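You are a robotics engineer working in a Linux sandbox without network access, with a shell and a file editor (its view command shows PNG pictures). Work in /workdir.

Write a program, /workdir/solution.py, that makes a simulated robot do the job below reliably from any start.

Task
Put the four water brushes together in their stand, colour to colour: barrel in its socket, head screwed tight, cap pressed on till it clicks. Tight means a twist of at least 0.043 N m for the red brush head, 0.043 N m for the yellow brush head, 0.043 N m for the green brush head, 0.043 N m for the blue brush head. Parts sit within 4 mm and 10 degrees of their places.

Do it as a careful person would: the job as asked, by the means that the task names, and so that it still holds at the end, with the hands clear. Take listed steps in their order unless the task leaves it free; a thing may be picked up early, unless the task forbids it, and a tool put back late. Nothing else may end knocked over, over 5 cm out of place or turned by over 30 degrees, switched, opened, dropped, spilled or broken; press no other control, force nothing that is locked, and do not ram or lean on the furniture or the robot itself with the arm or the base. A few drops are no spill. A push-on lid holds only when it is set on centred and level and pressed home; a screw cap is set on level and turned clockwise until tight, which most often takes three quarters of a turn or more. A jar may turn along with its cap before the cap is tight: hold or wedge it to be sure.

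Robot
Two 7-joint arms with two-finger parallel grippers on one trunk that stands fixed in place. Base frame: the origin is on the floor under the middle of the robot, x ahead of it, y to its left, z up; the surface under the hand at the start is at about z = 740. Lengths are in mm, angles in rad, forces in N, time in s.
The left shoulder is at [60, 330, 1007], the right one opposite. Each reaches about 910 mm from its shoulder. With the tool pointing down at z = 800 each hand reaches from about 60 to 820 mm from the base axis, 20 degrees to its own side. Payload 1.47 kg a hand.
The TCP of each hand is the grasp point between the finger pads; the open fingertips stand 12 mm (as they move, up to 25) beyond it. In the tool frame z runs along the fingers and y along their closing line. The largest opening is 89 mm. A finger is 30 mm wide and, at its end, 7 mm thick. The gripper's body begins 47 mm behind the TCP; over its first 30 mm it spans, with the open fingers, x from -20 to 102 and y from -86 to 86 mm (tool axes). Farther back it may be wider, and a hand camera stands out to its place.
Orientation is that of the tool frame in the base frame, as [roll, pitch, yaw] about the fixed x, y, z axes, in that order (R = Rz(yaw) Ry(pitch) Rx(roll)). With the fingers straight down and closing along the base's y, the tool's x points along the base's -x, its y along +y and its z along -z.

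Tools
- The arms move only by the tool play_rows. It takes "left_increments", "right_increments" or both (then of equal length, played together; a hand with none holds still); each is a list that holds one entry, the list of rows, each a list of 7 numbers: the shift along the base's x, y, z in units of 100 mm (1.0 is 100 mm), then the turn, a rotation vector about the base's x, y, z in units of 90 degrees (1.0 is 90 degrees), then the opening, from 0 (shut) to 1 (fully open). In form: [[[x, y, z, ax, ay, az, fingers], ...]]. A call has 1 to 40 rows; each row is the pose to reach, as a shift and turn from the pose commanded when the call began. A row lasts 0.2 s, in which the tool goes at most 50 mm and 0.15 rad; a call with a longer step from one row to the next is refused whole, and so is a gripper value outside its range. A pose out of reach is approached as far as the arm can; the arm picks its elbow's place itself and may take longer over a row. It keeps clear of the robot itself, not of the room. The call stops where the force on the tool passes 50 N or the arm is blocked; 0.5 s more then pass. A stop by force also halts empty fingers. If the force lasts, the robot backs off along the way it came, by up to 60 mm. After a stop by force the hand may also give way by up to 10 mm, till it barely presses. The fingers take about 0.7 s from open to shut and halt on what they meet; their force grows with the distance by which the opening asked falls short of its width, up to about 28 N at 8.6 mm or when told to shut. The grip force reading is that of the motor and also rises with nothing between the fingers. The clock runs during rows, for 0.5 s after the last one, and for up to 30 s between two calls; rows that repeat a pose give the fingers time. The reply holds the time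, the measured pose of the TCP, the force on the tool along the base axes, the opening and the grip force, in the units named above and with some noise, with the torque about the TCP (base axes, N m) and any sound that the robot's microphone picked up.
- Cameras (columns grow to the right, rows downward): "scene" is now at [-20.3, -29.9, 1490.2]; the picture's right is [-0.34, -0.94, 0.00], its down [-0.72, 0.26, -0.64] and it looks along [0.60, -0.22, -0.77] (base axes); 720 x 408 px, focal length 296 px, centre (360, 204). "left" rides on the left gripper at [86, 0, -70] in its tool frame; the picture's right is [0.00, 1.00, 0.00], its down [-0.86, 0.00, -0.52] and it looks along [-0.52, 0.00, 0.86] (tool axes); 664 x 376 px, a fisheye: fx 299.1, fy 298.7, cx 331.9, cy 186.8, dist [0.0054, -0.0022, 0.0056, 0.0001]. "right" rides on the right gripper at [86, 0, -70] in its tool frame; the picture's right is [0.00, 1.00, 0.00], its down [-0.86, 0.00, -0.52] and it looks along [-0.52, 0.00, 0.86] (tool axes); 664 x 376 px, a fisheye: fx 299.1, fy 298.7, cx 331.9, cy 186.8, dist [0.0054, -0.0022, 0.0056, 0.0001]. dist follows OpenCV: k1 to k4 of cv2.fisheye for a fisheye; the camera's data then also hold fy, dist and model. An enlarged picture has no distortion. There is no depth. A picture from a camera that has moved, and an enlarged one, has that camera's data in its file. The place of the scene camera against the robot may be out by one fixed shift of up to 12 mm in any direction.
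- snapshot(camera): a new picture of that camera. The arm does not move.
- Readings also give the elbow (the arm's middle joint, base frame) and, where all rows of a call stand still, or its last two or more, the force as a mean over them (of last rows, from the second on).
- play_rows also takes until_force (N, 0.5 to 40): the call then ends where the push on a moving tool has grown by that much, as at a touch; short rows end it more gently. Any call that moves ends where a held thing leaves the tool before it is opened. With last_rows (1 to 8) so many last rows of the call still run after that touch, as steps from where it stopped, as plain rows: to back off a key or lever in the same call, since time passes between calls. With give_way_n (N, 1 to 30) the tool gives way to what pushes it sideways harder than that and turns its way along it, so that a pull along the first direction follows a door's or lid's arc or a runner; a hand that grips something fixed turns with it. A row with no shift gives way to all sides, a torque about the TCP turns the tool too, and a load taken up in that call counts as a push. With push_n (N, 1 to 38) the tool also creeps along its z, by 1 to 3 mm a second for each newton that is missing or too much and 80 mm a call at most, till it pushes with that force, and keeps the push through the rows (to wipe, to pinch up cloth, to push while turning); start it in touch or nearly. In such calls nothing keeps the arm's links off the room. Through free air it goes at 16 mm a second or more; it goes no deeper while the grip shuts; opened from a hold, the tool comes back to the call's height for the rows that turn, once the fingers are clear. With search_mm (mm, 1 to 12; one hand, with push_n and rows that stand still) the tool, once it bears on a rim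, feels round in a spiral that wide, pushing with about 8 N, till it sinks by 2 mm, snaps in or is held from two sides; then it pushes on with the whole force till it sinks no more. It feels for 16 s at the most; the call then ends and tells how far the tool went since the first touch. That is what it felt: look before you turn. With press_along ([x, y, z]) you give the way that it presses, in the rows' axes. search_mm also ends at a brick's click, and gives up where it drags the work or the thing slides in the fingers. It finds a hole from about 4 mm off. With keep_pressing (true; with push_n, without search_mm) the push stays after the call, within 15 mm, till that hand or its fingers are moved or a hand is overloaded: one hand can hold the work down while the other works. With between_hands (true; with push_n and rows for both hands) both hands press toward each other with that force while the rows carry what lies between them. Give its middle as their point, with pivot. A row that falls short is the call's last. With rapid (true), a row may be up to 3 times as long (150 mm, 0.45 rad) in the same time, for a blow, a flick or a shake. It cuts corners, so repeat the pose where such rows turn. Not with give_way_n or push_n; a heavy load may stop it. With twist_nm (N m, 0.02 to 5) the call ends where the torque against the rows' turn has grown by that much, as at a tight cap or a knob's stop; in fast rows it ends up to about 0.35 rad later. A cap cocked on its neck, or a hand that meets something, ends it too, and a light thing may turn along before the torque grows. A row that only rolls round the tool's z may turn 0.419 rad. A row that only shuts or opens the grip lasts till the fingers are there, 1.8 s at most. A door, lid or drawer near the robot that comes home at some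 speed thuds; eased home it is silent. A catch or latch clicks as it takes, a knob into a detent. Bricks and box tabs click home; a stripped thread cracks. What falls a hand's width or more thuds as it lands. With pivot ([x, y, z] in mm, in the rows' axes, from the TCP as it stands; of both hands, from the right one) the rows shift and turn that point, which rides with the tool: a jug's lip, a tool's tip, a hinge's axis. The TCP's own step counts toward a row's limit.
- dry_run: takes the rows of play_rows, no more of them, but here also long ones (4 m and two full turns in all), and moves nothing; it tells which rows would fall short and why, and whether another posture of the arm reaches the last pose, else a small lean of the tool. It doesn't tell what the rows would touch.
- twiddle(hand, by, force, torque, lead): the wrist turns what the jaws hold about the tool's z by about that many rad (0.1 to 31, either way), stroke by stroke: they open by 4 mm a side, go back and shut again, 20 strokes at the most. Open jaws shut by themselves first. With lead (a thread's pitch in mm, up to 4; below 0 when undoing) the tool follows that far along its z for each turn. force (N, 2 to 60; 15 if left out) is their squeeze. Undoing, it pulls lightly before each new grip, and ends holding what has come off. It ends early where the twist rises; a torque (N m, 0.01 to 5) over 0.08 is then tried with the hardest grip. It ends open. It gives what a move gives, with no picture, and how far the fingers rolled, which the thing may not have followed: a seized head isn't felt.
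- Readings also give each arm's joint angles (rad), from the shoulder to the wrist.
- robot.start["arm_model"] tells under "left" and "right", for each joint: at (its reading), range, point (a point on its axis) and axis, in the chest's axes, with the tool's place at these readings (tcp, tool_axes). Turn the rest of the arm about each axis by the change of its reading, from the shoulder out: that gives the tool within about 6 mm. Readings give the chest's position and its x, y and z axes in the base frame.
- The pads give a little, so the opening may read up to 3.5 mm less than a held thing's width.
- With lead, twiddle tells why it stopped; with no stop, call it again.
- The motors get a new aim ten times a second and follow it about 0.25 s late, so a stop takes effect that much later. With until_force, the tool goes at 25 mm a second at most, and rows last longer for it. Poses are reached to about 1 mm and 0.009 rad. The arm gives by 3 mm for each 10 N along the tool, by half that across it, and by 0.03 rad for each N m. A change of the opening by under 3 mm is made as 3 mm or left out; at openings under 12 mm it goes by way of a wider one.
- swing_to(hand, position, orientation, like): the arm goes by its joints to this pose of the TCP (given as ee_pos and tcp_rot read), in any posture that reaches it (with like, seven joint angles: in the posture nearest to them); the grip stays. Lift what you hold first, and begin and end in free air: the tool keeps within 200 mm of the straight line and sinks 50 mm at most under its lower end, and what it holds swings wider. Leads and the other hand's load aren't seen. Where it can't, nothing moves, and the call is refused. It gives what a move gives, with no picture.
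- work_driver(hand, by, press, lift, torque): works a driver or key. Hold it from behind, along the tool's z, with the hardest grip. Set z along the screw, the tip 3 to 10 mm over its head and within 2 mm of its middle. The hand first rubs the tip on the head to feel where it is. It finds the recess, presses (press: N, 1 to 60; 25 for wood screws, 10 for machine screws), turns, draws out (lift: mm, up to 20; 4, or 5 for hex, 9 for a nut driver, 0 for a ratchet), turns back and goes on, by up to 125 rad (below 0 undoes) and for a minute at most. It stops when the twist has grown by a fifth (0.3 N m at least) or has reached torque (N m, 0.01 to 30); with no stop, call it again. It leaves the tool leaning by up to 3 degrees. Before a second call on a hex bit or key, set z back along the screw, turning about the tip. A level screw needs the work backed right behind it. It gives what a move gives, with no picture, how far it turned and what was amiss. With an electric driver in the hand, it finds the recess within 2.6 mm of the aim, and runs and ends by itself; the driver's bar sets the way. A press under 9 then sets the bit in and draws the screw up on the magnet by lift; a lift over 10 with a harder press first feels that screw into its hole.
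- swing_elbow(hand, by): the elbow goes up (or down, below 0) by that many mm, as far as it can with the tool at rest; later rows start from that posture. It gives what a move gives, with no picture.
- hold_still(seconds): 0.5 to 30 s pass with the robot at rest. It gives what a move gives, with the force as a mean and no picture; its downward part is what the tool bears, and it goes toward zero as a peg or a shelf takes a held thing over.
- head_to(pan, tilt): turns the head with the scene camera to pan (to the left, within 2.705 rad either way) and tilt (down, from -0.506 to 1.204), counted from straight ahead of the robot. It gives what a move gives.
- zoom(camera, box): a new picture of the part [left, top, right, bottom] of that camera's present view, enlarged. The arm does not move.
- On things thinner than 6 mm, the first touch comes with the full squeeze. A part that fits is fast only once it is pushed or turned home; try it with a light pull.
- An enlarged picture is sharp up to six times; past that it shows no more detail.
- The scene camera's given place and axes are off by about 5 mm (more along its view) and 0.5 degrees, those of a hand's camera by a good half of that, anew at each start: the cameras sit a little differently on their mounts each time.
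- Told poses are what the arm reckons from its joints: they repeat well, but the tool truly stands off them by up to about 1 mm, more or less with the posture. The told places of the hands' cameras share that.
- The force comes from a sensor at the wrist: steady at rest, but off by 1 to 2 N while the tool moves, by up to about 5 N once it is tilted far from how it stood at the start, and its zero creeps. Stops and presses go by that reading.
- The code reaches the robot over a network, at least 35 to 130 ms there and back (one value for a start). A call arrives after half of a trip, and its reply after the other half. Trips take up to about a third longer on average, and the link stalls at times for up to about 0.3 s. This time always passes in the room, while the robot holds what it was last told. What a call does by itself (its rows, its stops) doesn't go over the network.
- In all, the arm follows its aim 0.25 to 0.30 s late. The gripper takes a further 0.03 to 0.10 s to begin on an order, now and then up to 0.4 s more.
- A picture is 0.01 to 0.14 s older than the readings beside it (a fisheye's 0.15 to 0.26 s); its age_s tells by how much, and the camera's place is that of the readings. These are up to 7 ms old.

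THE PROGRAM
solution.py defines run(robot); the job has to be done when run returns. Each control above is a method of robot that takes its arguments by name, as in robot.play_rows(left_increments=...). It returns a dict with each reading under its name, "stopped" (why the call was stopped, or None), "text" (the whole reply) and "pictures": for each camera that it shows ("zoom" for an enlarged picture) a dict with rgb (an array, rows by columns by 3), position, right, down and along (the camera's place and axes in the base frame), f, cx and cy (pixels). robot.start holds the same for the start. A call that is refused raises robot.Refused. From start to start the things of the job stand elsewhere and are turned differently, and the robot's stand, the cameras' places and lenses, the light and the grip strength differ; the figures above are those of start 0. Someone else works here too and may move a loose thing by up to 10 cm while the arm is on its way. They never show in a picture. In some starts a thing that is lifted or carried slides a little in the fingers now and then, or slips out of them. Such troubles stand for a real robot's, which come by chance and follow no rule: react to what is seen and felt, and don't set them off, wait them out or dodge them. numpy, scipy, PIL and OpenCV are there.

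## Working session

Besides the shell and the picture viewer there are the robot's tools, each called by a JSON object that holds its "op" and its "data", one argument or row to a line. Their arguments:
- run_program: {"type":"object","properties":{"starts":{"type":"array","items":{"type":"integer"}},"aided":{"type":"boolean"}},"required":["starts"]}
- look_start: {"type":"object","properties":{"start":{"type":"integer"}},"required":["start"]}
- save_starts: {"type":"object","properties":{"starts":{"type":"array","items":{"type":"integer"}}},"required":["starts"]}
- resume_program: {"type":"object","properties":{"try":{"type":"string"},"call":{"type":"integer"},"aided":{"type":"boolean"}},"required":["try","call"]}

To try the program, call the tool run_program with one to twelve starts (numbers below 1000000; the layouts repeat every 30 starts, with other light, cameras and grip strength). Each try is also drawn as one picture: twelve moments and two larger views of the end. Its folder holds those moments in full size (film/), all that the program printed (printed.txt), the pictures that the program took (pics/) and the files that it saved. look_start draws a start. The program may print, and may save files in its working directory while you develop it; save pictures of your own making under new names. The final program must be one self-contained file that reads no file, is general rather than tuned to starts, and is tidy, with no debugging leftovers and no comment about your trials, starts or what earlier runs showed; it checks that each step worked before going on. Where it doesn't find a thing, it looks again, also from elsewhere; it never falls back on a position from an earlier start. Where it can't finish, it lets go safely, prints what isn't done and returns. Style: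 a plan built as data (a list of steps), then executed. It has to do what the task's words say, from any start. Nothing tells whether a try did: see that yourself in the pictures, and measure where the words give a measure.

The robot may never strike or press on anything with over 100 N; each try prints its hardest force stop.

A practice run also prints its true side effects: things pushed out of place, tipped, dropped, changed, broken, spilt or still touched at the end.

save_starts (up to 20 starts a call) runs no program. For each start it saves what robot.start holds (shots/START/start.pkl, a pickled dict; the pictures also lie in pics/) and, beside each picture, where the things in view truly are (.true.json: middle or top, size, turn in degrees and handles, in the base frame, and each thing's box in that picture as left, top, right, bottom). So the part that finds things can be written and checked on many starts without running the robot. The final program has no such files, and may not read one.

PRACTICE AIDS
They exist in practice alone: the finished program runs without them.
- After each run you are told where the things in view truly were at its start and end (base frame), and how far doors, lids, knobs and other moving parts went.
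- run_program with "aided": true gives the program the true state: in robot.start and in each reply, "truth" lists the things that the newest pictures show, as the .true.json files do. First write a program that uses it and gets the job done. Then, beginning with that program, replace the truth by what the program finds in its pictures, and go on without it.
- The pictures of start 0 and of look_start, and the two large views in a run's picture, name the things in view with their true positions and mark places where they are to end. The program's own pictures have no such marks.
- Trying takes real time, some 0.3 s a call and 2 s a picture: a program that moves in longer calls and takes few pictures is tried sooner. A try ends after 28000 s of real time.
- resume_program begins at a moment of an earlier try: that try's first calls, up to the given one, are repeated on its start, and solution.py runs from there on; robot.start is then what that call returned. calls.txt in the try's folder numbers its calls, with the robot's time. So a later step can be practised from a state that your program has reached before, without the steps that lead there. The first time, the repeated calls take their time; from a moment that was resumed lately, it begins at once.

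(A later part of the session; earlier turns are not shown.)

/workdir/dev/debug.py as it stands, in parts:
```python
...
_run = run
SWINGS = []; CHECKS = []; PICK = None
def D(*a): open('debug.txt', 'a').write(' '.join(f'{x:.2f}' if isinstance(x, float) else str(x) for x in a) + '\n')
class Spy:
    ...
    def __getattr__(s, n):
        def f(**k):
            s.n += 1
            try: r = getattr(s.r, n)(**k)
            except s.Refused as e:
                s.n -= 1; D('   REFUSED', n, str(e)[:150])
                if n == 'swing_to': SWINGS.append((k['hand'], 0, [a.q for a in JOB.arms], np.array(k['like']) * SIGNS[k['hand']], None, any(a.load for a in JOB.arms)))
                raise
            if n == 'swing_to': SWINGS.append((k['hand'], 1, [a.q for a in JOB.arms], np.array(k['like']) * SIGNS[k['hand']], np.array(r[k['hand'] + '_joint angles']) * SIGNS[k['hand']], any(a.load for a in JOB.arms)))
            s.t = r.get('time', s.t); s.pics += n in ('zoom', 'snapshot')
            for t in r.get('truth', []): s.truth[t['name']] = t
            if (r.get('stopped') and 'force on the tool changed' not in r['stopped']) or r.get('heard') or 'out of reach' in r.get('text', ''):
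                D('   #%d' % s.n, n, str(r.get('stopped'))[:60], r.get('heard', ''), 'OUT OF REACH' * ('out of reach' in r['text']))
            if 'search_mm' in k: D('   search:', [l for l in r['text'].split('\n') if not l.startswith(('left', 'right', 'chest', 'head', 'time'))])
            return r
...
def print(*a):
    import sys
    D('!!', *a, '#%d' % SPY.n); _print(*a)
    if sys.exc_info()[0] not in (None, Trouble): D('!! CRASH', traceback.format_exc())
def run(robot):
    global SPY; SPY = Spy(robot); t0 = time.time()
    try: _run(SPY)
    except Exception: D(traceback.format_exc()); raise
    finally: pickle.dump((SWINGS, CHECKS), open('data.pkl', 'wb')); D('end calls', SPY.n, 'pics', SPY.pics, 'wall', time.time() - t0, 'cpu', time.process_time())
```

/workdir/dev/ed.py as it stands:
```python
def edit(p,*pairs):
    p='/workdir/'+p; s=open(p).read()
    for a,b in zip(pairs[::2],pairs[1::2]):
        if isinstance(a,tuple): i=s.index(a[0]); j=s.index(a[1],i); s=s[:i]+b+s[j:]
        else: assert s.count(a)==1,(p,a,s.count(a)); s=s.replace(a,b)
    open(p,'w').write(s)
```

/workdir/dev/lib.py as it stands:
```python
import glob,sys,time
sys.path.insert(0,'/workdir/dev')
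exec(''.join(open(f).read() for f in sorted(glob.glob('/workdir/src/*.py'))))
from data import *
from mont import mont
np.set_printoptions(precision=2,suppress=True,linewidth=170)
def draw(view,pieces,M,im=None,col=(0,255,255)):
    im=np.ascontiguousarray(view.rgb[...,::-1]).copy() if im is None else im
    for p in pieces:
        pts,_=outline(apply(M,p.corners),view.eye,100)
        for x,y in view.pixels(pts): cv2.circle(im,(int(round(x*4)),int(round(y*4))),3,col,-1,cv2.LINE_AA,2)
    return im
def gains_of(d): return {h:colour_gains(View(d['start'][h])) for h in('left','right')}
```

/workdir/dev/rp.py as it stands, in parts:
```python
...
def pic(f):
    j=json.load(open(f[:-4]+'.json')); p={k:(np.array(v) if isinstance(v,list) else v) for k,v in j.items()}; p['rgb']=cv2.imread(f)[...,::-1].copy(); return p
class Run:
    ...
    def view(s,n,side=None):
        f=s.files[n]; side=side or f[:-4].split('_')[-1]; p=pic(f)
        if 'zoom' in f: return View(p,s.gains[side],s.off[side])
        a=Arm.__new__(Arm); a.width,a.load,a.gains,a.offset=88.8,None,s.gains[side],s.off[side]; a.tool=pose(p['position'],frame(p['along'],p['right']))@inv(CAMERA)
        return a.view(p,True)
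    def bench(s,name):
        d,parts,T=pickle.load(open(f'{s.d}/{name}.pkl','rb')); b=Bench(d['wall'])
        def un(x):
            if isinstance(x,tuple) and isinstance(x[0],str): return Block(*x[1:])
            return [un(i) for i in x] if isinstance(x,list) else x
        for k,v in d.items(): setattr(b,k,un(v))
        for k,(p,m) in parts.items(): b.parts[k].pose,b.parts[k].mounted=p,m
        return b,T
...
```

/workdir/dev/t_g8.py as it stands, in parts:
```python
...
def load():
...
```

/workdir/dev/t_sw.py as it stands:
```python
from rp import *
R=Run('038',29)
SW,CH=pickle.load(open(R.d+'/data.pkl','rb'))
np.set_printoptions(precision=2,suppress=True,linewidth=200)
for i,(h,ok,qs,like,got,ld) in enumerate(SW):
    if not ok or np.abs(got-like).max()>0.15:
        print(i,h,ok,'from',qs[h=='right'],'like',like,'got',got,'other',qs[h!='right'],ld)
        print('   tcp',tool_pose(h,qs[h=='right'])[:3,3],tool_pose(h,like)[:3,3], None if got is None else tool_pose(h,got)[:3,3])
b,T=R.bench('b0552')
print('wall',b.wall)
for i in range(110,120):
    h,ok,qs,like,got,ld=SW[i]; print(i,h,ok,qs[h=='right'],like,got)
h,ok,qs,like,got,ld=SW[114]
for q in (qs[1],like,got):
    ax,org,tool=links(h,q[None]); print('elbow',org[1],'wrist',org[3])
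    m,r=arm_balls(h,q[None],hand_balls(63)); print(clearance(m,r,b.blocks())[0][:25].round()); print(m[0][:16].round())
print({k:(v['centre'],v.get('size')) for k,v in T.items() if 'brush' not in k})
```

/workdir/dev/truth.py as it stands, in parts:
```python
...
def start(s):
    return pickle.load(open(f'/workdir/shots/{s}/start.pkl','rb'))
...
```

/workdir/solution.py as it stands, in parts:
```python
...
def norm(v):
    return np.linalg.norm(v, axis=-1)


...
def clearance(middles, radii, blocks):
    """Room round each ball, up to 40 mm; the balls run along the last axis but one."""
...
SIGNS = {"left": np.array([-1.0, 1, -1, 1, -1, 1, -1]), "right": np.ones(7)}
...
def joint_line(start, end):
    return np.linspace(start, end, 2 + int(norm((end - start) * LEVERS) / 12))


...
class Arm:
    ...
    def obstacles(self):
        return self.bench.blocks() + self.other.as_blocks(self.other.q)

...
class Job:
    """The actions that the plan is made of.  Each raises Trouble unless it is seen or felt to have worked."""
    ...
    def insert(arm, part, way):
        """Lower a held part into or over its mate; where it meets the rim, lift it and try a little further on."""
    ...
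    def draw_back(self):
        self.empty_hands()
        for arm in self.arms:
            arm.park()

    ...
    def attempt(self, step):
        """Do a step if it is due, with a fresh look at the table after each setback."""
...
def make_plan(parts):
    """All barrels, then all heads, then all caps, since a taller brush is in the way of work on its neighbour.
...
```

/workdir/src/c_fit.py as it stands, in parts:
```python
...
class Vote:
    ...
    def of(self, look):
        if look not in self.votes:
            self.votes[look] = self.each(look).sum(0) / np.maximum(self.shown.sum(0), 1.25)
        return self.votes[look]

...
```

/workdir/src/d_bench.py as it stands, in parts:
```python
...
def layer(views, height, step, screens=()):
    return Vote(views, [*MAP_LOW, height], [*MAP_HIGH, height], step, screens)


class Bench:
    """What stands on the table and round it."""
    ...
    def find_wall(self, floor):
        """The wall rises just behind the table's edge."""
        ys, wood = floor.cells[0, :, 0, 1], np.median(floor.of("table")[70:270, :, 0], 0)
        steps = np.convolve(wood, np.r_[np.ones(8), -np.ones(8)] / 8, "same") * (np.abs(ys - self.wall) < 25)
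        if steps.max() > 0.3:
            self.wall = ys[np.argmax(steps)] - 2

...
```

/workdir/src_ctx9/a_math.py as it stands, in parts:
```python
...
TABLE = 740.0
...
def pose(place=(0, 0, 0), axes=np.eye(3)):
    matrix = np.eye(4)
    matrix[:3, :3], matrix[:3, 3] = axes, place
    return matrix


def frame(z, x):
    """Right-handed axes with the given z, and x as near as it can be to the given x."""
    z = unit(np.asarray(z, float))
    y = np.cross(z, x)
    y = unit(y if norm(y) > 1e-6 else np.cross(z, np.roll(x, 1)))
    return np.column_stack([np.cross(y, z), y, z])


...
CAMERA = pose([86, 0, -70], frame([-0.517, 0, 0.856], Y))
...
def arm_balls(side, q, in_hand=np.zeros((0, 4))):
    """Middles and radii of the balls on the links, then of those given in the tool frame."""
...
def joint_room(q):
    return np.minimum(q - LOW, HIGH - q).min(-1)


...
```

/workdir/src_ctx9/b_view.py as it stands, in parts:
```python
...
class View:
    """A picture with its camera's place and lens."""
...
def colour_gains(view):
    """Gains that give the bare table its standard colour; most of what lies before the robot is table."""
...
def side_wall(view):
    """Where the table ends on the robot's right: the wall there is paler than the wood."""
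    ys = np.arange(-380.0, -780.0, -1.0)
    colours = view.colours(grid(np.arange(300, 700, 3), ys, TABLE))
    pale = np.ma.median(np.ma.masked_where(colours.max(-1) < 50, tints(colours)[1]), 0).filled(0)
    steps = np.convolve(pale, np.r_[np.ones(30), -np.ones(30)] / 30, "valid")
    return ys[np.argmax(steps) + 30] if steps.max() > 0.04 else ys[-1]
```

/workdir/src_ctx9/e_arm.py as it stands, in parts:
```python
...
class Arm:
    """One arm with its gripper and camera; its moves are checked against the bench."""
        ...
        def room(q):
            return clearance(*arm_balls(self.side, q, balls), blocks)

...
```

View /workdir/runs/051_start109/film.png

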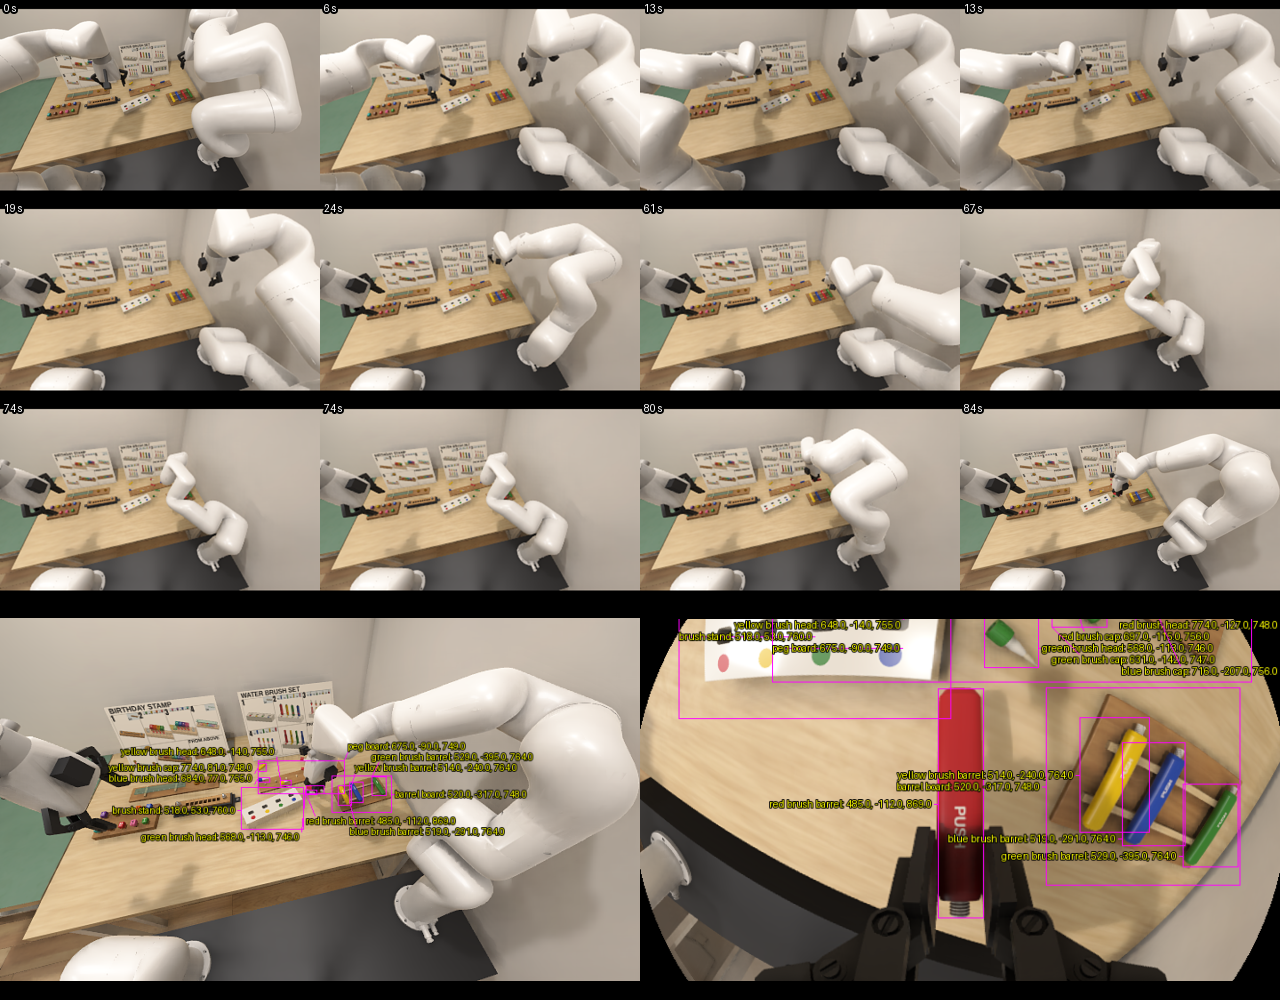

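```bash
cd /workdir && cat > dev/t_w109.py <<'E'
from rp import *
q=np.array([[-1.272, 0.211, 1.754, 2.285, -0.209, 0.805, 0.188]])
m,r=arm_balls('right',q); i=np.argmin(m[0,:,1]-r); print('lowest y',m[0,i],r[i],(m[0,:,1]-r).min())
def views_of(d,n=8):
    g={h:colour_gains(View(pic(f'{d}/pics/000_{h}.png'))) for h in('left','right')}
    fs=sorted([f for f in glob.glob(d+'/pics/*.png') if not os.path.basename(f).startswith('000') and 'zoom' not in f],key=lambda f:int(os.path.basename(f).split('_')[0]))[:n]
    V=[]
    for f in fs:
        p=pic(f); side=f[:-4].split('_')[-1]
        a=Arm.__new__(Arm); a.width,a.load,a.gains,a.offset=88.8,None,g[side],np.zeros(3); a.tool=pose(p['position'],frame(p['along'],p['right']))@inv(CAMERA)
        V.append(a.view(p,True))
    return g,V
if __name__=='__main__':
  for d in sorted(glob.glob('/workdir/runs/0[345]*_start109')+glob.glob('/workdir/runs/0[345]*_start49')+glob.glob('/workdir/runs/0[345]*_start19')):
    if not os.path.exists(d+'/pics/000_right.png'): continue
    g,V=views_of(d)
    w=side_wall(View(pic(d+'/pics/000_right.png'),g['right'])); b=Bench(w)
    fl=layer(V,TABLE,2.0); b.find_wall(fl)
    ys,wood=fl.cells[0,:,0,1],np.median(fl.of('table')[70:270,:,0],0)
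    print(d[-12:],w,b.wall,[(int(y),round(float(x),1)) for y,x in zip(ys,wood) if -620<y<-440 and y%20==0])
E
cd dev && python3 t_w109.py
```

```text
lowest y [ 168.07 -446.71 1275.94] 58.0 -504.70925861590325
/036_start19 -495.0 -492.0 [(-600, 0.0), (-580, 0.0), (-560, 0.0), (-540, 0.0), (-520, 0.0), (-500, 0.0), (-480, 1.0), (-460, 1.0)]
/043_start49 -492.0 -486.0 [(-600, 0.0), (-580, 0.0), (-560, 0.0), (-540, 0.0), (-520, 0.0), (-500, 0.0), (-480, 1.0), (-460, 1.0)]
/044_start49 -492.0 -488.0 [(-600, 0.0), (-580, 0.0), (-560, 0.0), (-540, 0.0), (-520, 0.0), (-500, 0.0), (-480, 1.0), (-460, 1.0)]
050_start109 -491.0 -494.0 [(-600, 0.0), (-580, 0.0), (-560, 0.0), (-540, 0.0), (-520, 0.0), (-500, 0.0), (-480, 1.0), (-460, 1.0)]
```

View /workdir/runs/050_start109/pics/000_right.png

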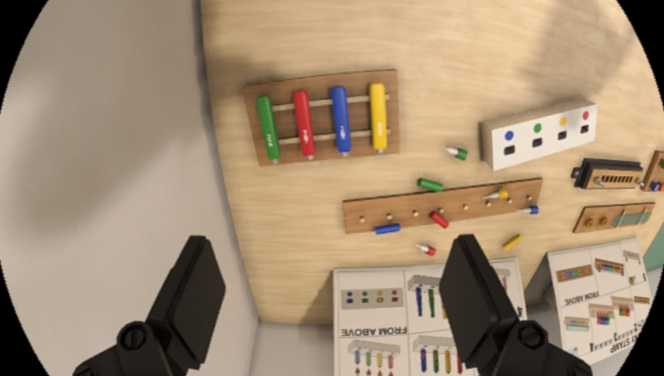

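```bash
cd /workdir && python3 - <<'E'
import sys; sys.path.insert(0,'dev')
from ed import edit
edit('dev/debug.py',
"""            s.t = r.get('time', s.t);""",
"""            if 'JOB' in globals() and n not in ('zoom', 'snapshot'):
                for l in r['text'].split('\\n'):
                    if 'leant' in l or 'lean' in l or 'struck' in l or 'bump' in l: D('!! LEAN #%d' % s.n, n, l)
                for a in JOB.arms:
                    q = np.array(r[a.side + '_joint angles']) * SIGNS[a.side]
                    if norm(q - a.q) < 0.01: continue
                    rm = lambda q: float(clearance(*arm_balls(a.side, np.atleast_2d(q)), a.obstacles()).min())
                    like = np.array(k['like']) * SIGNS[a.side] if n == 'swing_to' else q
                    ROOM.append((s.n, n, a.side, a.q, like, q, rm(a.q), rm(like), rm(q), rm(joint_line(a.q, q)), JOB.bench.wall, r['stopped']))
                    if ROOM[-1][9] < 3 or np.abs(q - like).max() > 0.25: D('   ROOM #%d' % s.n, n, a.side, *ROOM[-1][6:10], 'dev', np.round(q - like, 2).tolist())
            s.t = r.get('time', s.t);""",
"SWINGS = []; CHECKS","ROOM = []; SWINGS = []; CHECKS",
"    try: _run(SPY)\n","    try: _run(SPY); pickle.dump(ROOM, open('room.pkl', 'wb'))\n")
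E
tail -5 dev/debug.py; cat > dev/exp_short.py <<'E'


def _run(robot):
    job = Job(robot)
    for step in make_plan(job.bench.parts)[:2]: job.attempt(step)
    job.draw_back()
E
cat src/*.py dev/debug.py dev/exp_short.py > solution.py; cat dev/t_sw4.py | head -30
```

```text
def run(robot):
    global SPY; SPY = Spy(robot); t0 = time.time()
    try: _run(SPY); pickle.dump(ROOM, open('room.pkl', 'wb'))
    except Exception: D(traceback.format_exc()); raise
    finally: pickle.dump((SWINGS, CHECKS), open('data.pkl', 'wb')); D('end calls', SPY.n, 'pics', SPY.pics, 'wall', time.time() - t0, 'cpu', time.process_time())
import sys; sys.path.insert(0,'/workdir/dev')
from t_sw import *
q0=np.array([-2.35,-1.09,1.83,1.47,0.83,1.76,2.56]);G=np.array([0.37,0.19,0.64,1.92,2.09,-0.51,-0.63]);A=q0+(G-q0)*.8
E=np.eye(7)
P=[(A,np.array([0.15,0.23,0.89,1.94,1.99,-0.55,-0.56]),1)]+[(A,A+(G-A)*s,o) for s,o in zip((.25,.5,.75,.9,1,1.1),(1,1,1,0,0,0))]
P+=[(A,G+d*E[j],o) for (j,d),o in zip(itertools.product(range(7),(-.5,.5)),(0,0,1,0,0,1,1,1,1,0,0,1,0,0))]
P+=[(G+d*E[3],A,0) for d in(-.5,.5)]+[(G-.5*E[1],A,1),(G+.5*E[2],A,1),(G-.5*E[4],A,1),(G+.5*E[5],A,1)]
def F(a,b,side='right'):
    line=np.linspace(a,b,30); T=tool_pose(side,line); p=T[:,:3,3]; g=T[:,2,:3]
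    u=unit(p[-1]-p[0]); d=p-p[0]; t=np.clip(d@u,0,norm(p[-1]-p[0])); 
    a0=angle_between(g,g[0]); a1=angle_between(g,g[-1]); tz=np.arccos(-g[:,2])
    sp=turn_between(T[0],T[-1]); ideal=Rotation.from_rotvec(np.linspace(0,1,30)[:,None]*sp).as_matrix()@T[0,:3,:3]
    return dict(off=norm(d-t[:,None]*u).max(),detour=(a0+a1).max()-a0[-1],tiltend=a0[-1],tz0=tz[0],tz1=tz[-1],tzup=tz.max()-max(tz[0],tz[-1]),tzdn=min(tz[0],tz[-1])-tz.min(),
      dev=norm(Rotation.from_matrix(T[:,:3,:3]@np.swapaxes(ideal,1,2)).as_rotvec()).max(),gdev=angle_between(g,ideal[:,2]).max(),turn=norm(sp),dq=np.abs(b-a).max(),dist=norm(p[-1]-p[0]),
      mid=norm(p-np.linspace(p[0],p[-1],30)).max(),perp=np.abs(g@unit(np.cross(g[0],g[-1]))).max())
print(*F(A,G))
for a,b,o in sorted(P,key=lambda p:p[2]): print(o,np.array(list(F(a,b).values())))
L=[(F(s[2][s[0]=='right'],s[3],s[0]),s[1]) for s in S if s[5]]
o=np.array([l[1] for l in L])
for k in L[0][0]:
    v=np.array([l[0][k] for l in L]); print(k,'auc %.2f'%(v[o==0][:,None]>v[o==1]).mean(),end='; ')
```

{"op": "run_program", "data": {
  "starts": [109],
  "aided": true
}}

```text
start 109: the program ran to its end; ended at 191 s after 99 calls; force stops 0; side effects: none; picture: runs/052_start109/film.png
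truly, at the start (base frame, mm): brush stand middle [518.0, 53.0, 760.0], turned -73.0 degrees; red brush barrel middle [524.0, -343.0, 764.0], turned -84.0 degrees; yellow brush barrel middle [514.0, -240.0, 764.0], turned -84.0 degrees; green brush barrel middle [529.0, -395.0, 764.0], turned -84.0 degrees; blue brush barrel middle [519.0, -291.0, 764.0], turned -84.0 degrees; red brush head middle [774.0, -127.0, 748.0], turned -44.0 degrees; red brush cap middle [697.0, -115.0, 756.0], turned 140.0 degrees; yellow brush head middle [648.0, -14.0, 755.0], turned -105.0 degrees; yellow brush cap middle [774.0, 81.0, 748.0], turned -137.0 degrees; green brush head middle [568.0, -113.0, 746.0], turned -140.0 degrees; green brush cap middle [631.0, -142.0, 747.0], turned -16.0 degrees; blue brush head middle [684.0, 77.0, 755.0], turned -117.0 degrees; blue brush cap middle [716.0, -207.0, 756.0], turned -168.0 degrees; barrel board middle [520.0, -317.0, 748.0], turned -84.0 degrees; stamp frame middle [605.0, 323.0, 774.0], turned -90.0 degrees; peg board middle [675.0, -90.0, 749.0], turned -83.0 degrees
truly, at the end (base frame, mm): brush stand middle [518.0, 53.0, 760.0], turned -73.0 degrees; red brush barrel middle [499.0, 135.0, 799.0], turned -73.0 degrees; yellow brush barrel middle [514.0, -240.0, 764.0], turned -84.0 degrees; green brush barrel middle [529.0, -395.0, 764.0], turned -84.0 degrees; blue brush barrel middle [519.0, -291.0, 764.0], turned -84.0 degrees; red brush head middle [774.0, -127.0, 748.0], turned -44.0 degrees; red brush cap middle [697.0, -115.0, 756.0], turned 140.0 degrees; yellow brush head middle [648.0, -14.0, 755.0], turned -105.0 degrees; yellow brush cap middle [774.0, 81.0, 748.0], turned -137.0 degrees; green brush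 head middle [568.0, -113.0, 746.0], turned -140.0 degrees; green brush cap middle [631.0, -142.0, 747.0], turned -16.0 degrees; blue brush head middle [684.0, 77.0, 755.0], turned -117.0 degrees; blue brush cap middle [716.0, -207.0, 756.0], turned -168.0 degrees; barrel board middle [520.0, -317.0, 748.0], turned -84.0 degrees
stand the red barrel: the red barrel slipped out of the fingers
```

```bash
cd /workdir && cut -c1-190 runs/052_start109/debug.txt | head -30; python3 - <<'E'
import pickle,numpy as np
np.set_printoptions(precision=2,suppress=True,linewidth=200)
for r in pickle.load(open('/workdir/runs/052_start109/room.pkl','rb')):
    if 33<r[0]<50: print(r[0],r[1],r[2],r[3],r[4],r[5],np.array(r[6:11]))
E
```

```text
make room round the stand #0 t 0.00
 survey #0
  missing [] [(array([-4.3,  1.7, -3.4]), True), (array([-0.4,  2. ,  3.7]), True)]
stand the red barrel #25 t 27.90
  pick red barrel right (35, 0, 0, 0, 0) m4.5 cost 2.2 M cpu 0.37
  loose red barrel ag 0.92 rev 0.78 white 0.56 -0.40 moved [ 1.2 -2.1 -0.3] err [ 0.5 -1.  -0. ] tilt 90/90
  pick red barrel right (35, 0, 0, 0, 1) m4.5 cost 2.0 M cpu 0.33
   #39 play_rows stopped in row 8 (right hand): the held thing left the tool;  
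  took False w 0.00 F [ 0.7 -0.5  1. ] off [ 0.5 -0.2 55.5]
!! stand the red barrel: the red barrel slipped out of the fingers #39
 survey #40
  missing [] [(array([-4.3,  1.7, -3.4]), True), (array([-0.4,  2. ,  3.7]), True)]
  pick red barrel right (35, 0, 0, 0, 1) m4.5 cost 2.5 M cpu 0.33
  loose red barrel ag 0.90 rev 0.79 white 0.58 -0.40 moved [ 1.4 -2.  -0.2] err [ 0.4 -1.5 -0.1] tilt 90/90
  pick red barrel right (35, 0, 0, 0, 0) m4.5 cost 2.1 M cpu 0.30
  took True w 20.00 F [ 0.7 -0.2  0.4] off [0.1 0.1 0.2]
  stand ag 0.95 seen 0.75 moved [ 0.8 -0.3 -0.2] err [ 0.2 -1.4]
  grip ag 0.90 base moved [ 0.8 -0.3 -1.2] turn [-0.2 -0.4  0. ] err [-0.2 -0.6 -0.9] tilt 0/1
  stand ag 0.99 seen 0.50 moved [-0.7 -0.   0.1] err [-0.5 -1.5]
  grip ag 0.94 base moved [ 0.   0.9 -1.8] turn [0.5 0.  0. ] err [ 0.3 -0.8 -1.6] tilt 0/1
  stand ag 0.94 seen 0.50 moved [ 0.1 -0.1  0.4] err [-0.3 -1.5]
  insert right angle 0 cost 0.00 back/side/up [-0.9 -0.3  1. ] F [2.2 0.6 0.9] w 20.00
  mounted red barrel ag 0.99 seen 0.60 moved [ 0.1  0.2 -1.5] z 746.52 err [-1.1 -1.2 -1. ] tilt 0/0 
end calls 99 pics 28 wall 238.36 cpu 147.82
34 play_rows right [-2.3  -1.15  1.67  1.54  0.97  1.67  2.37] [-2.45 -1.24  1.79  1.22  0.83  1.99  2.5 ] [-2.45 -1.24  1.79  1.22  0.83  1.99  2.5 ] [  28.65   28.65   28.65   28.65 -492.  ]
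35 play_rows right [-2.45 -1.24  1.79  1.22  0.83  1.99  2.5 ] [-2.44 -1.3   1.82  1.25  0.87  1.93  2.5 ] [-2.44 -1.3   1.82  1.25  0.87  1.93  2.5 ] [  28.65   28.65   28.65   28.65 -492.  ]
37 play_rows right [-2.45 -1.3   1.82  1.25  0.87  1.93  2.5 ] [-2.45 -1.33  1.85  1.26  0.9   1.89  2.5 ] [-2.45 -1.33  1.85  1.26  0.9   1.89  2.5 ] [  28.65   28.65   28.65   28.65 -492.  ]
39 play_rows right [-2.45 -1.33  1.85  1.26  0.9   1.89  2.5 ] [-2.44 -1.26  1.79  1.23  0.85  1.97  2.49] [-2.44 -1.26  1.79  1.23  0.85  1.97  2.49] [  28.65   28.65   28.65   28.65 -492.  ]
40 play_rows right [-2.44 -1.26  1.79  1.23  0.85  1.97  2.49] [-2.5  -1.16  1.73  1.08  0.78  2.14  2.5 ] [-2.5  -1.16  1.73  1.08  0.78  2.14  2.5 ] [  28.65   28.65   28.65   28.65 -492.  ]
41 swing_to right [-2.5  -1.16  1.73  1.08  0.78  2.14  2.5 ] [-1.62 -0.89  0.8   1.55  0.44  2.07  2.05] [-1.41 -0.73  0.83  1.56  0.29  1.99  2.23] [  28.65   28.65   28.65   28.65 -492.  ]
42 swing_to right [-1.41 -0.73  0.83  1.56  0.29  1.99  2.23] [-0.25 -0.85  0.25  2.3   0.    1.5   1.5 ] [-0.26 -0.85  0.26  2.3   0.01  1.5   1.49] [  28.65   28.65   28.65   28.65 -492.  ]
44 swing_to left [-0.24 -0.85  0.24  2.3  -0.01  1.5  -1.5 ] [-0.42 -0.41 -0.18  2.56  0.43  0.57 -0.91] [-0.45 -0.41 -0.15  2.55  0.45  0.58 -0.93] [  28.65   28.65   28.65   28.65 -492.  ]
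46 swing_to left [-0.45 -0.41 -0.15  2.55  0.45  0.58 -0.93] [-0.36  0.23 -0.1   1.89  0.47  0.58 -0.79] [-0.36  0.23 -0.1   1.89  0.46  0.58 -0.78] [  28.65   28.65   28.65   28.65 -492.  ]
48 swing_to left [-0.36  0.23 -0.1   1.89  0.46  0.58 -0.78] [-0.31  0.12  0.11  2.    0.55  0.68 -1.1 ] [-0.27  0.12  0.08  2.    0.56  0.68 -1.1 ] [  28.65   28.65   28.65   28.65 -492.  ]
```

```bash
cd /workdir && cat > dev/t_dev.py <<'E'
from rp import *
rows=[]
for d in sorted(glob.glob('/workdir/runs/04[0-6]_start*')):
    if not os.path.exists(d+'/data.pkl'): continue
    S=pickle.load(open(d+'/data.pkl','rb'))[0]
    p=pic(d+'/pics/000_right.png'); w=side_wall(View(p,colour_gains(View(p))))
    for side,ok,qs,like,q,load in S:
        if ok: rows.append((d[-11:],side,qs[side=='right'],like,q,load,w))
pickle.dump(rows,open('/workdir/dev/swrows.pkl','wb'))
print(len(rows))
D=[]
for d,side,q0,like,q,load,w in rows:
    m,r=arm_balls(side,np.array([like,q])); line,_=arm_balls(side,joint_line(q0,q))
    D.append((np.abs(q-like).max(),norm(m[1]-m[0]).max(),(m[0,:,1]-r).min()-w,(m[1,:,1]-r).min()-w,(line[...,1]-r).min()-w,like[1],joint_room(like),side=='right',load))
D=np.array(D)
for i,n in (0,'dq'),(1,'ball mm'): print(n,np.percentile(D[:,i],[50,75,90,99,99.9,100]))
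R=D[D[:,7]==1]
print('right',len(R),'room to wall <0,<5,<10,<20:',[(int((R[:,2]<t).sum()),int((R[:,3]<t).sum())) for t in (-5,0,5,10,20)])
for i in np.argsort(D[:,3])[:14]: print(rows[i][0],D[i],rows[i][3],rows[i][4]-rows[i][3])
print()
for i in np.argsort(-D[:,1])[:10]: print(rows[i][0],D[i],rows[i][3],rows[i][4]-rows[i][3])
E
cd dev && python3 t_dev.py
```

```text
6441
dq [0.02 0.05 0.07 0.18 0.44 1.49]
ball mm [  3.5    7.34  13.36  21.56  78.1  230.09]
right 4432 room to wall <0,<5,<10,<20: [(0, 0), (0, 0), (0, 0), (3, 4), (65, 68)]
046_start66 [ 0.07 20.65  8.43  7.88  7.88  1.5   0.56  1.    1.  ] [-0.81  1.5   1.94  1.79 -1.3   1.56 -0.29] [-0.03 -0.07 -0.05  0.    0.06 -0.07 -0.02]
044_start59 [ 0.09 12.84  9.87  8.13  7.26  1.21  0.33  1.    0.  ] [ 0.24  1.21 -1.01  0.75  1.11  1.54 -1.35] [-0.02 -0.03  0.09 -0.   -0.08 -0.02  0.01]
044_start63 [ 0.05 12.14 14.54  8.73  7.88  0.55  0.95  1.    0.  ] [-1.19  0.55  1.7   2.21  0.84  0.65 -2.1 ] [ 0.01  0.04  0.    0.   -0.05 -0.03  0.03]
043_start51 [ 0.04  3.46 12.37  9.43  8.46  0.28  0.94  1.    0.  ] [-0.01  0.28  0.24  2.22  0.32  0.27 -0.66] [-0.03  0.    0.03 -0.   -0.04  0.    0.03]
042_start41 [ 0.06 11.34 12.12 10.08 10.08  0.79  0.79  1.    0.  ] [ 0.58  0.79 -1.24  1.21  0.92  1.9   1.33] [-0.02 -0.04  0.06  0.01 -0.05 -0.03  0.02]
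042_start31 [ 0.04 13.99 16.74 10.79 10.79  0.54  0.89  1.    0.  ] [-1.42  0.54  2.14  2.27 -0.48  1.23 -0.79] [ 0.04  0.04 -0.03 -0.   -0.04  0.02  0.04]
044_start59 [ 0.08 10.25 11.39 10.93 10.93  1.17  0.41  1.    0.  ] [ 0.26  1.17 -0.95  0.83  1.1   1.45 -1.6 ] [-0.01 -0.03  0.08  0.03 -0.07 -0.04  0.  ]
044_start55 [ 0.    0.47 11.1  11.16 11.16  0.28  1.03  1.    0.  ] [-0.26  0.28  0.65  2.13 -1.03  0.41  1.23] [ 0.  0.  0. -0. -0.  0.  0.]
043_start51 [ 0.01  1.01 11.04 11.2  11.07 -0.06  0.98  1.    0.  ] [-0.   -0.06  0.2   1.7  -0.46  1.11  2.07] [-0.01  0.    0.01 -0.    0.    0.   -0.  ]
043_start51 [ 0.01  2.46  9.68 11.25 11.25  0.74  0.94  1.    1.  ] [ 0.01  0.74  0.14  1.36 -0.05  1.15  0.47] [ 0.01 -0.   -0.01  0.    0.01 -0.   -0.01]
042_start37 [ 0.12 15.62 19.27 11.3  11.3   0.33  0.57  1.    0.  ] [-1.8   0.33  2.49  2.28 -0.22  1.14 -1.29] [ 0.12  0.03 -0.1  -0.   -0.05  0.01  0.05]
043_start51 [ 0.01  1.04 11.04 11.54 11.54  0.14  1.15  1.    1.  ] [-0.64  0.14  1.13  2.    0.27  1.03 -1.9 ] [ 0.01 -0.   -0.01  0.    0.01  0.   -0.01]
043_start49 [ 0.07  5.03 14.96 11.85 11.85  0.2   1.31  1.    0.  ] [ 0.03  0.2   0.04  1.73  0.76  1.   -0.52] [-0.06  0.    0.07  0.   -0.01 -0.01  0.01]
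046_start67 [ 0.05  7.94 15.84 12.1  12.1   0.36  0.73  1.    0.  ] [-1.52  0.36  2.23  2.42 -0.65  1.12  2.17] [ 0.05  0.02 -0.04 -0.01 -0.02  0.02  0.02]

043_start45 [  1.49 230.09 122.15  70.33  58.66   0.13   1.17   1.     1.  ] [ 0.4   0.13  0.24  1.99  0.1   1.14 -1.78] [-0.25 -0.08 -0.21 -0.12 -0.08  0.29  1.49]
042_start34 [  0.59 190.16 224.78 179.7  179.7    0.16   0.82   1.     0.  ] [-0.43  0.16  1.43  2.34 -1.08  1.38  2.07] [-0.09  0.51  0.59  0.02 -0.54 -0.06  0.28]
045_start59 [  0.45 131.72 105.51 138.88  22.03  -1.03   1.     1.     0.  ] [-1.41 -1.03  0.7   1.64  0.82  1.64 -1.35] [ 0.45  0.3   0.05  0.05 -0.45 -0.25  0.29]
042_start34 [  0.36 115.08 112.78  89.66  89.66   1.46   0.59   1.     0.  ] [-0.51  1.46  2.27  2.2  -1.93  1.3   1.53] [-0.24 -0.32 -0.1  -0.02  0.2  -0.36  0.08]
043_start51 [  0.38 111.58  78.92 106.71 106.71  -0.97   1.05   1.     0.  ] [-1.63 -0.97  0.84  1.66  1.12  1.61  1.89] [ 0.35  0.3   0.07  0.04 -0.38 -0.3   0.18]
042_start43 [  0.76 108.56  98.04 150.66 150.66   0.26   0.51   1.     1.  ] [-0.05  0.26  0.69  2.14  0.11  1.15 -2.55] [ 0.3   0.18 -0.1  -0.25  0.08  0.04  0.76]
043_start54 [  1.07  88.61 405.44 435.84 435.84   0.73   0.99   0.     1.  ] [ 0.28  0.73 -1.47  2.17  1.77  1.1  -0.55] [ 0.01 -0.12  0.14  0.17  0.26 -0.43 -1.07]
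044_start58 [  0.22  64.72 156.99 173.33 117.49  -0.89   1.13   1.     0.  ] [-1.36 -0.89  0.81  1.58  0.64  1.62  1.9 ] [ 0.22  0.16  0.03  0.02 -0.22 -0.11  0.15]
042_start36 [  0.19  56.29 178.65 211.19  46.62  -0.     1.02   1.     0.  ] [-0.72 -0.    1.58  2.14 -0.23  1.25  0.05] [-0.01 -0.19 -0.04  0.01  0.18 -0.03 -0.16]
044_start56 [  0.61  50.33 117.25 126.16 117.43   0.25   1.16   1.     1.  ] [ 0.83  0.25 -0.65  2.    0.93  0.88 -0.31] [ 0.06  0.02 -0.05  0.13  0.02 -0.24 -0.61]
```

```bash
cd /workdir && cat > solution.py <<'E'
def run(robot):
    print(" | ".join(l for l in robot.start["text"].split("\n") if l.startswith(("right_ee", "right_tcp", "right_joint", "the ", "stopped"))))
E
```

```text
(no output)
```

{"op": "resume_program", "data": {
  "try": "050_start109",
  "call": 40,
  "aided": true
}}

```text
start 109: the program ran to its end; ended at 81 s after 0 calls; force stops 0; side effects: red barrel is still touched; picture: runs/053_start109/film.png
truly, at the start (base frame, mm): brush stand middle [518.0, 53.0, 760.0], turned -73.0 degrees; red brush barrel middle [524.0, -343.0, 764.0], turned -84.0 degrees; yellow brush barrel middle [514.0, -240.0, 764.0], turned -84.0 degrees; green brush barrel middle [529.0, -395.0, 764.0], turned -84.0 degrees; blue brush barrel middle [519.0, -291.0, 764.0], turned -84.0 degrees; red brush head middle [774.0, -127.0, 748.0], turned -44.0 degrees; red brush cap middle [697.0, -115.0, 756.0], turned 140.0 degrees; yellow brush head middle [648.0, -14.0, 755.0], turned -105.0 degrees; yellow brush cap middle [774.0, 81.0, 748.0], turned -137.0 degrees; green brush head middle [568.0, -113.0, 746.0], turned -140.0 degrees; green brush cap middle [631.0, -142.0, 747.0], turned -16.0 degrees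; blue brush head middle [684.0, 77.0, 755.0], turned -117.0 degrees; blue brush cap middle [716.0, -207.0, 756.0], turned -168.0 degrees; barrel board middle [520.0, -317.0, 748.0], turned -84.0 degrees; stamp frame middle [605.0, 323.0, 774.0], turned -90.0 degrees; peg board middle [675.0, -90.0, 749.0], turned -83.0 degrees
truly, at the end (base frame, mm): brush stand middle [518.0, 53.0, 760.0], turned -73.0 degrees; red brush barrel middle [522.0, -130.0, 867.0], turned 88.0 degrees; yellow brush barrel middle [514.0, -240.0, 764.0], turned -84.0 degrees; green brush barrel middle [529.0, -395.0, 764.0], turned -84.0 degrees; blue brush barrel middle [519.0, -291.0, 764.0], turned -84.0 degrees; red brush head middle [774.0, -127.0, 748.0], turned -44.0 degrees; red brush cap middle [697.0, -115.0, 756.0], turned 140.0 degrees; yellow brush head middle [648.0, -14.0, 755.0], turned -105.0 degrees; yellow brush cap middle [774.0, 81.0, 748.0], turned -137.0 degrees; green brush head middle [568.0, -113.0, 746.0], turned -140.0 degrees; green brush cap middle [631.0, -142.0, 747.0], turned -16.0 degrees; blue brush head middle [684.0, 77.0, 755.0], turned -117.0 degrees; blue brush cap middle [716.0, -207.0, 756.0], turned -168.0 degrees; peg board middle [675.0, -90.0, 749.0], turned -83.0 degrees; barrel board middle [520.0, -317.0, 748.0], turned -84.0 degrees; water brush leaflet middle [922.0, -92.0, 873.0], turned -90.0 degrees
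right_ee_pos: [497.3, -127.7, 903.1] | right_tcp_rot: [3.11, -0.199, -0.014] | right_joint angles: [-1.353, -0.066, 1.817, 2.267, -0.089, 0.698, 0.553]
```

{"op": "resume_program", "data": {
  "try": "050_start109",
  "call": 44,
  "aided": true
}}

```text
start 109: the program ran to its end; ended at 90 s after 0 calls; force stops 0; side effects: red barrel is still touched; picture: runs/054_start109/film.png
truly, at the start (base frame, mm): brush stand middle [518.0, 53.0, 760.0], turned -73.0 degrees; red brush barrel middle [524.0, -343.0, 764.0], turned -84.0 degrees; yellow brush barrel middle [514.0, -240.0, 764.0], turned -84.0 degrees; green brush barrel middle [529.0, -395.0, 764.0], turned -84.0 degrees; blue brush barrel middle [519.0, -291.0, 764.0], turned -84.0 degrees; red brush head middle [774.0, -127.0, 748.0], turned -44.0 degrees; red brush cap middle [697.0, -115.0, 756.0], turned 140.0 degrees; yellow brush head middle [648.0, -14.0, 755.0], turned -105.0 degrees; yellow brush cap middle [774.0, 81.0, 748.0], turned -137.0 degrees; green brush head middle [568.0, -113.0, 746.0], turned -140.0 degrees; green brush cap middle [631.0, -142.0, 747.0], turned -16.0 degrees; blue brush head middle [684.0, 77.0, 755.0], turned -117.0 degrees; blue brush cap middle [716.0, -207.0, 756.0], turned -168.0 degrees; barrel board middle [520.0, -317.0, 748.0], turned -84.0 degrees; stamp frame middle [605.0, 323.0, 774.0], turned -90.0 degrees; peg board middle [675.0, -90.0, 749.0], turned -83.0 degrees
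truly, at the end (base frame, mm): brush stand middle [518.0, 53.0, 760.0], turned -73.0 degrees; red brush barrel middle [475.0, -107.0, 893.0], turned 102.0 degrees; yellow brush barrel middle [514.0, -240.0, 764.0], turned -84.0 degrees; green brush barrel middle [529.0, -395.0, 764.0], turned -84.0 degrees; blue brush barrel middle [519.0, -291.0, 764.0], turned -84.0 degrees; red brush head middle [774.0, -127.0, 748.0], turned -44.0 degrees; red brush cap middle [697.0, -115.0, 756.0], turned 140.0 degrees; yellow brush head middle [648.0, -14.0, 755.0], turned -105.0 degrees; yellow brush cap middle [774.0, 81.0, 748.0], turned -137.0 degrees; green brush head middle [568.0, -113.0, 746.0], turned -140.0 degrees; green brush cap middle [631.0, -142.0, 747.0], turned -16.0 degrees; blue brush head middle [684.0, 77.0, 755.0], turned -117.0 degrees; blue brush cap middle [716.0, -207.0, 756.0], turned -168.0 degrees; barrel board middle [520.0, -317.0, 748.0], turned -84.0 degrees; peg board middle [675.0, -90.0, 749.0], turned -83.0 degrees
right_ee_pos: [450.9, -111.4, 929.4] | right_tcp_rot: [3.131, -0.188, 0.22] | right_joint angles: [-1.581, 0.26, 2.149, 2.349, -0.41, 0.801, 0.614] | the right forearm leant on something, up to 49 N | stopped (right hand): the arm was blocked (forearm on something outside); the commanded pose is now the measured one
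```

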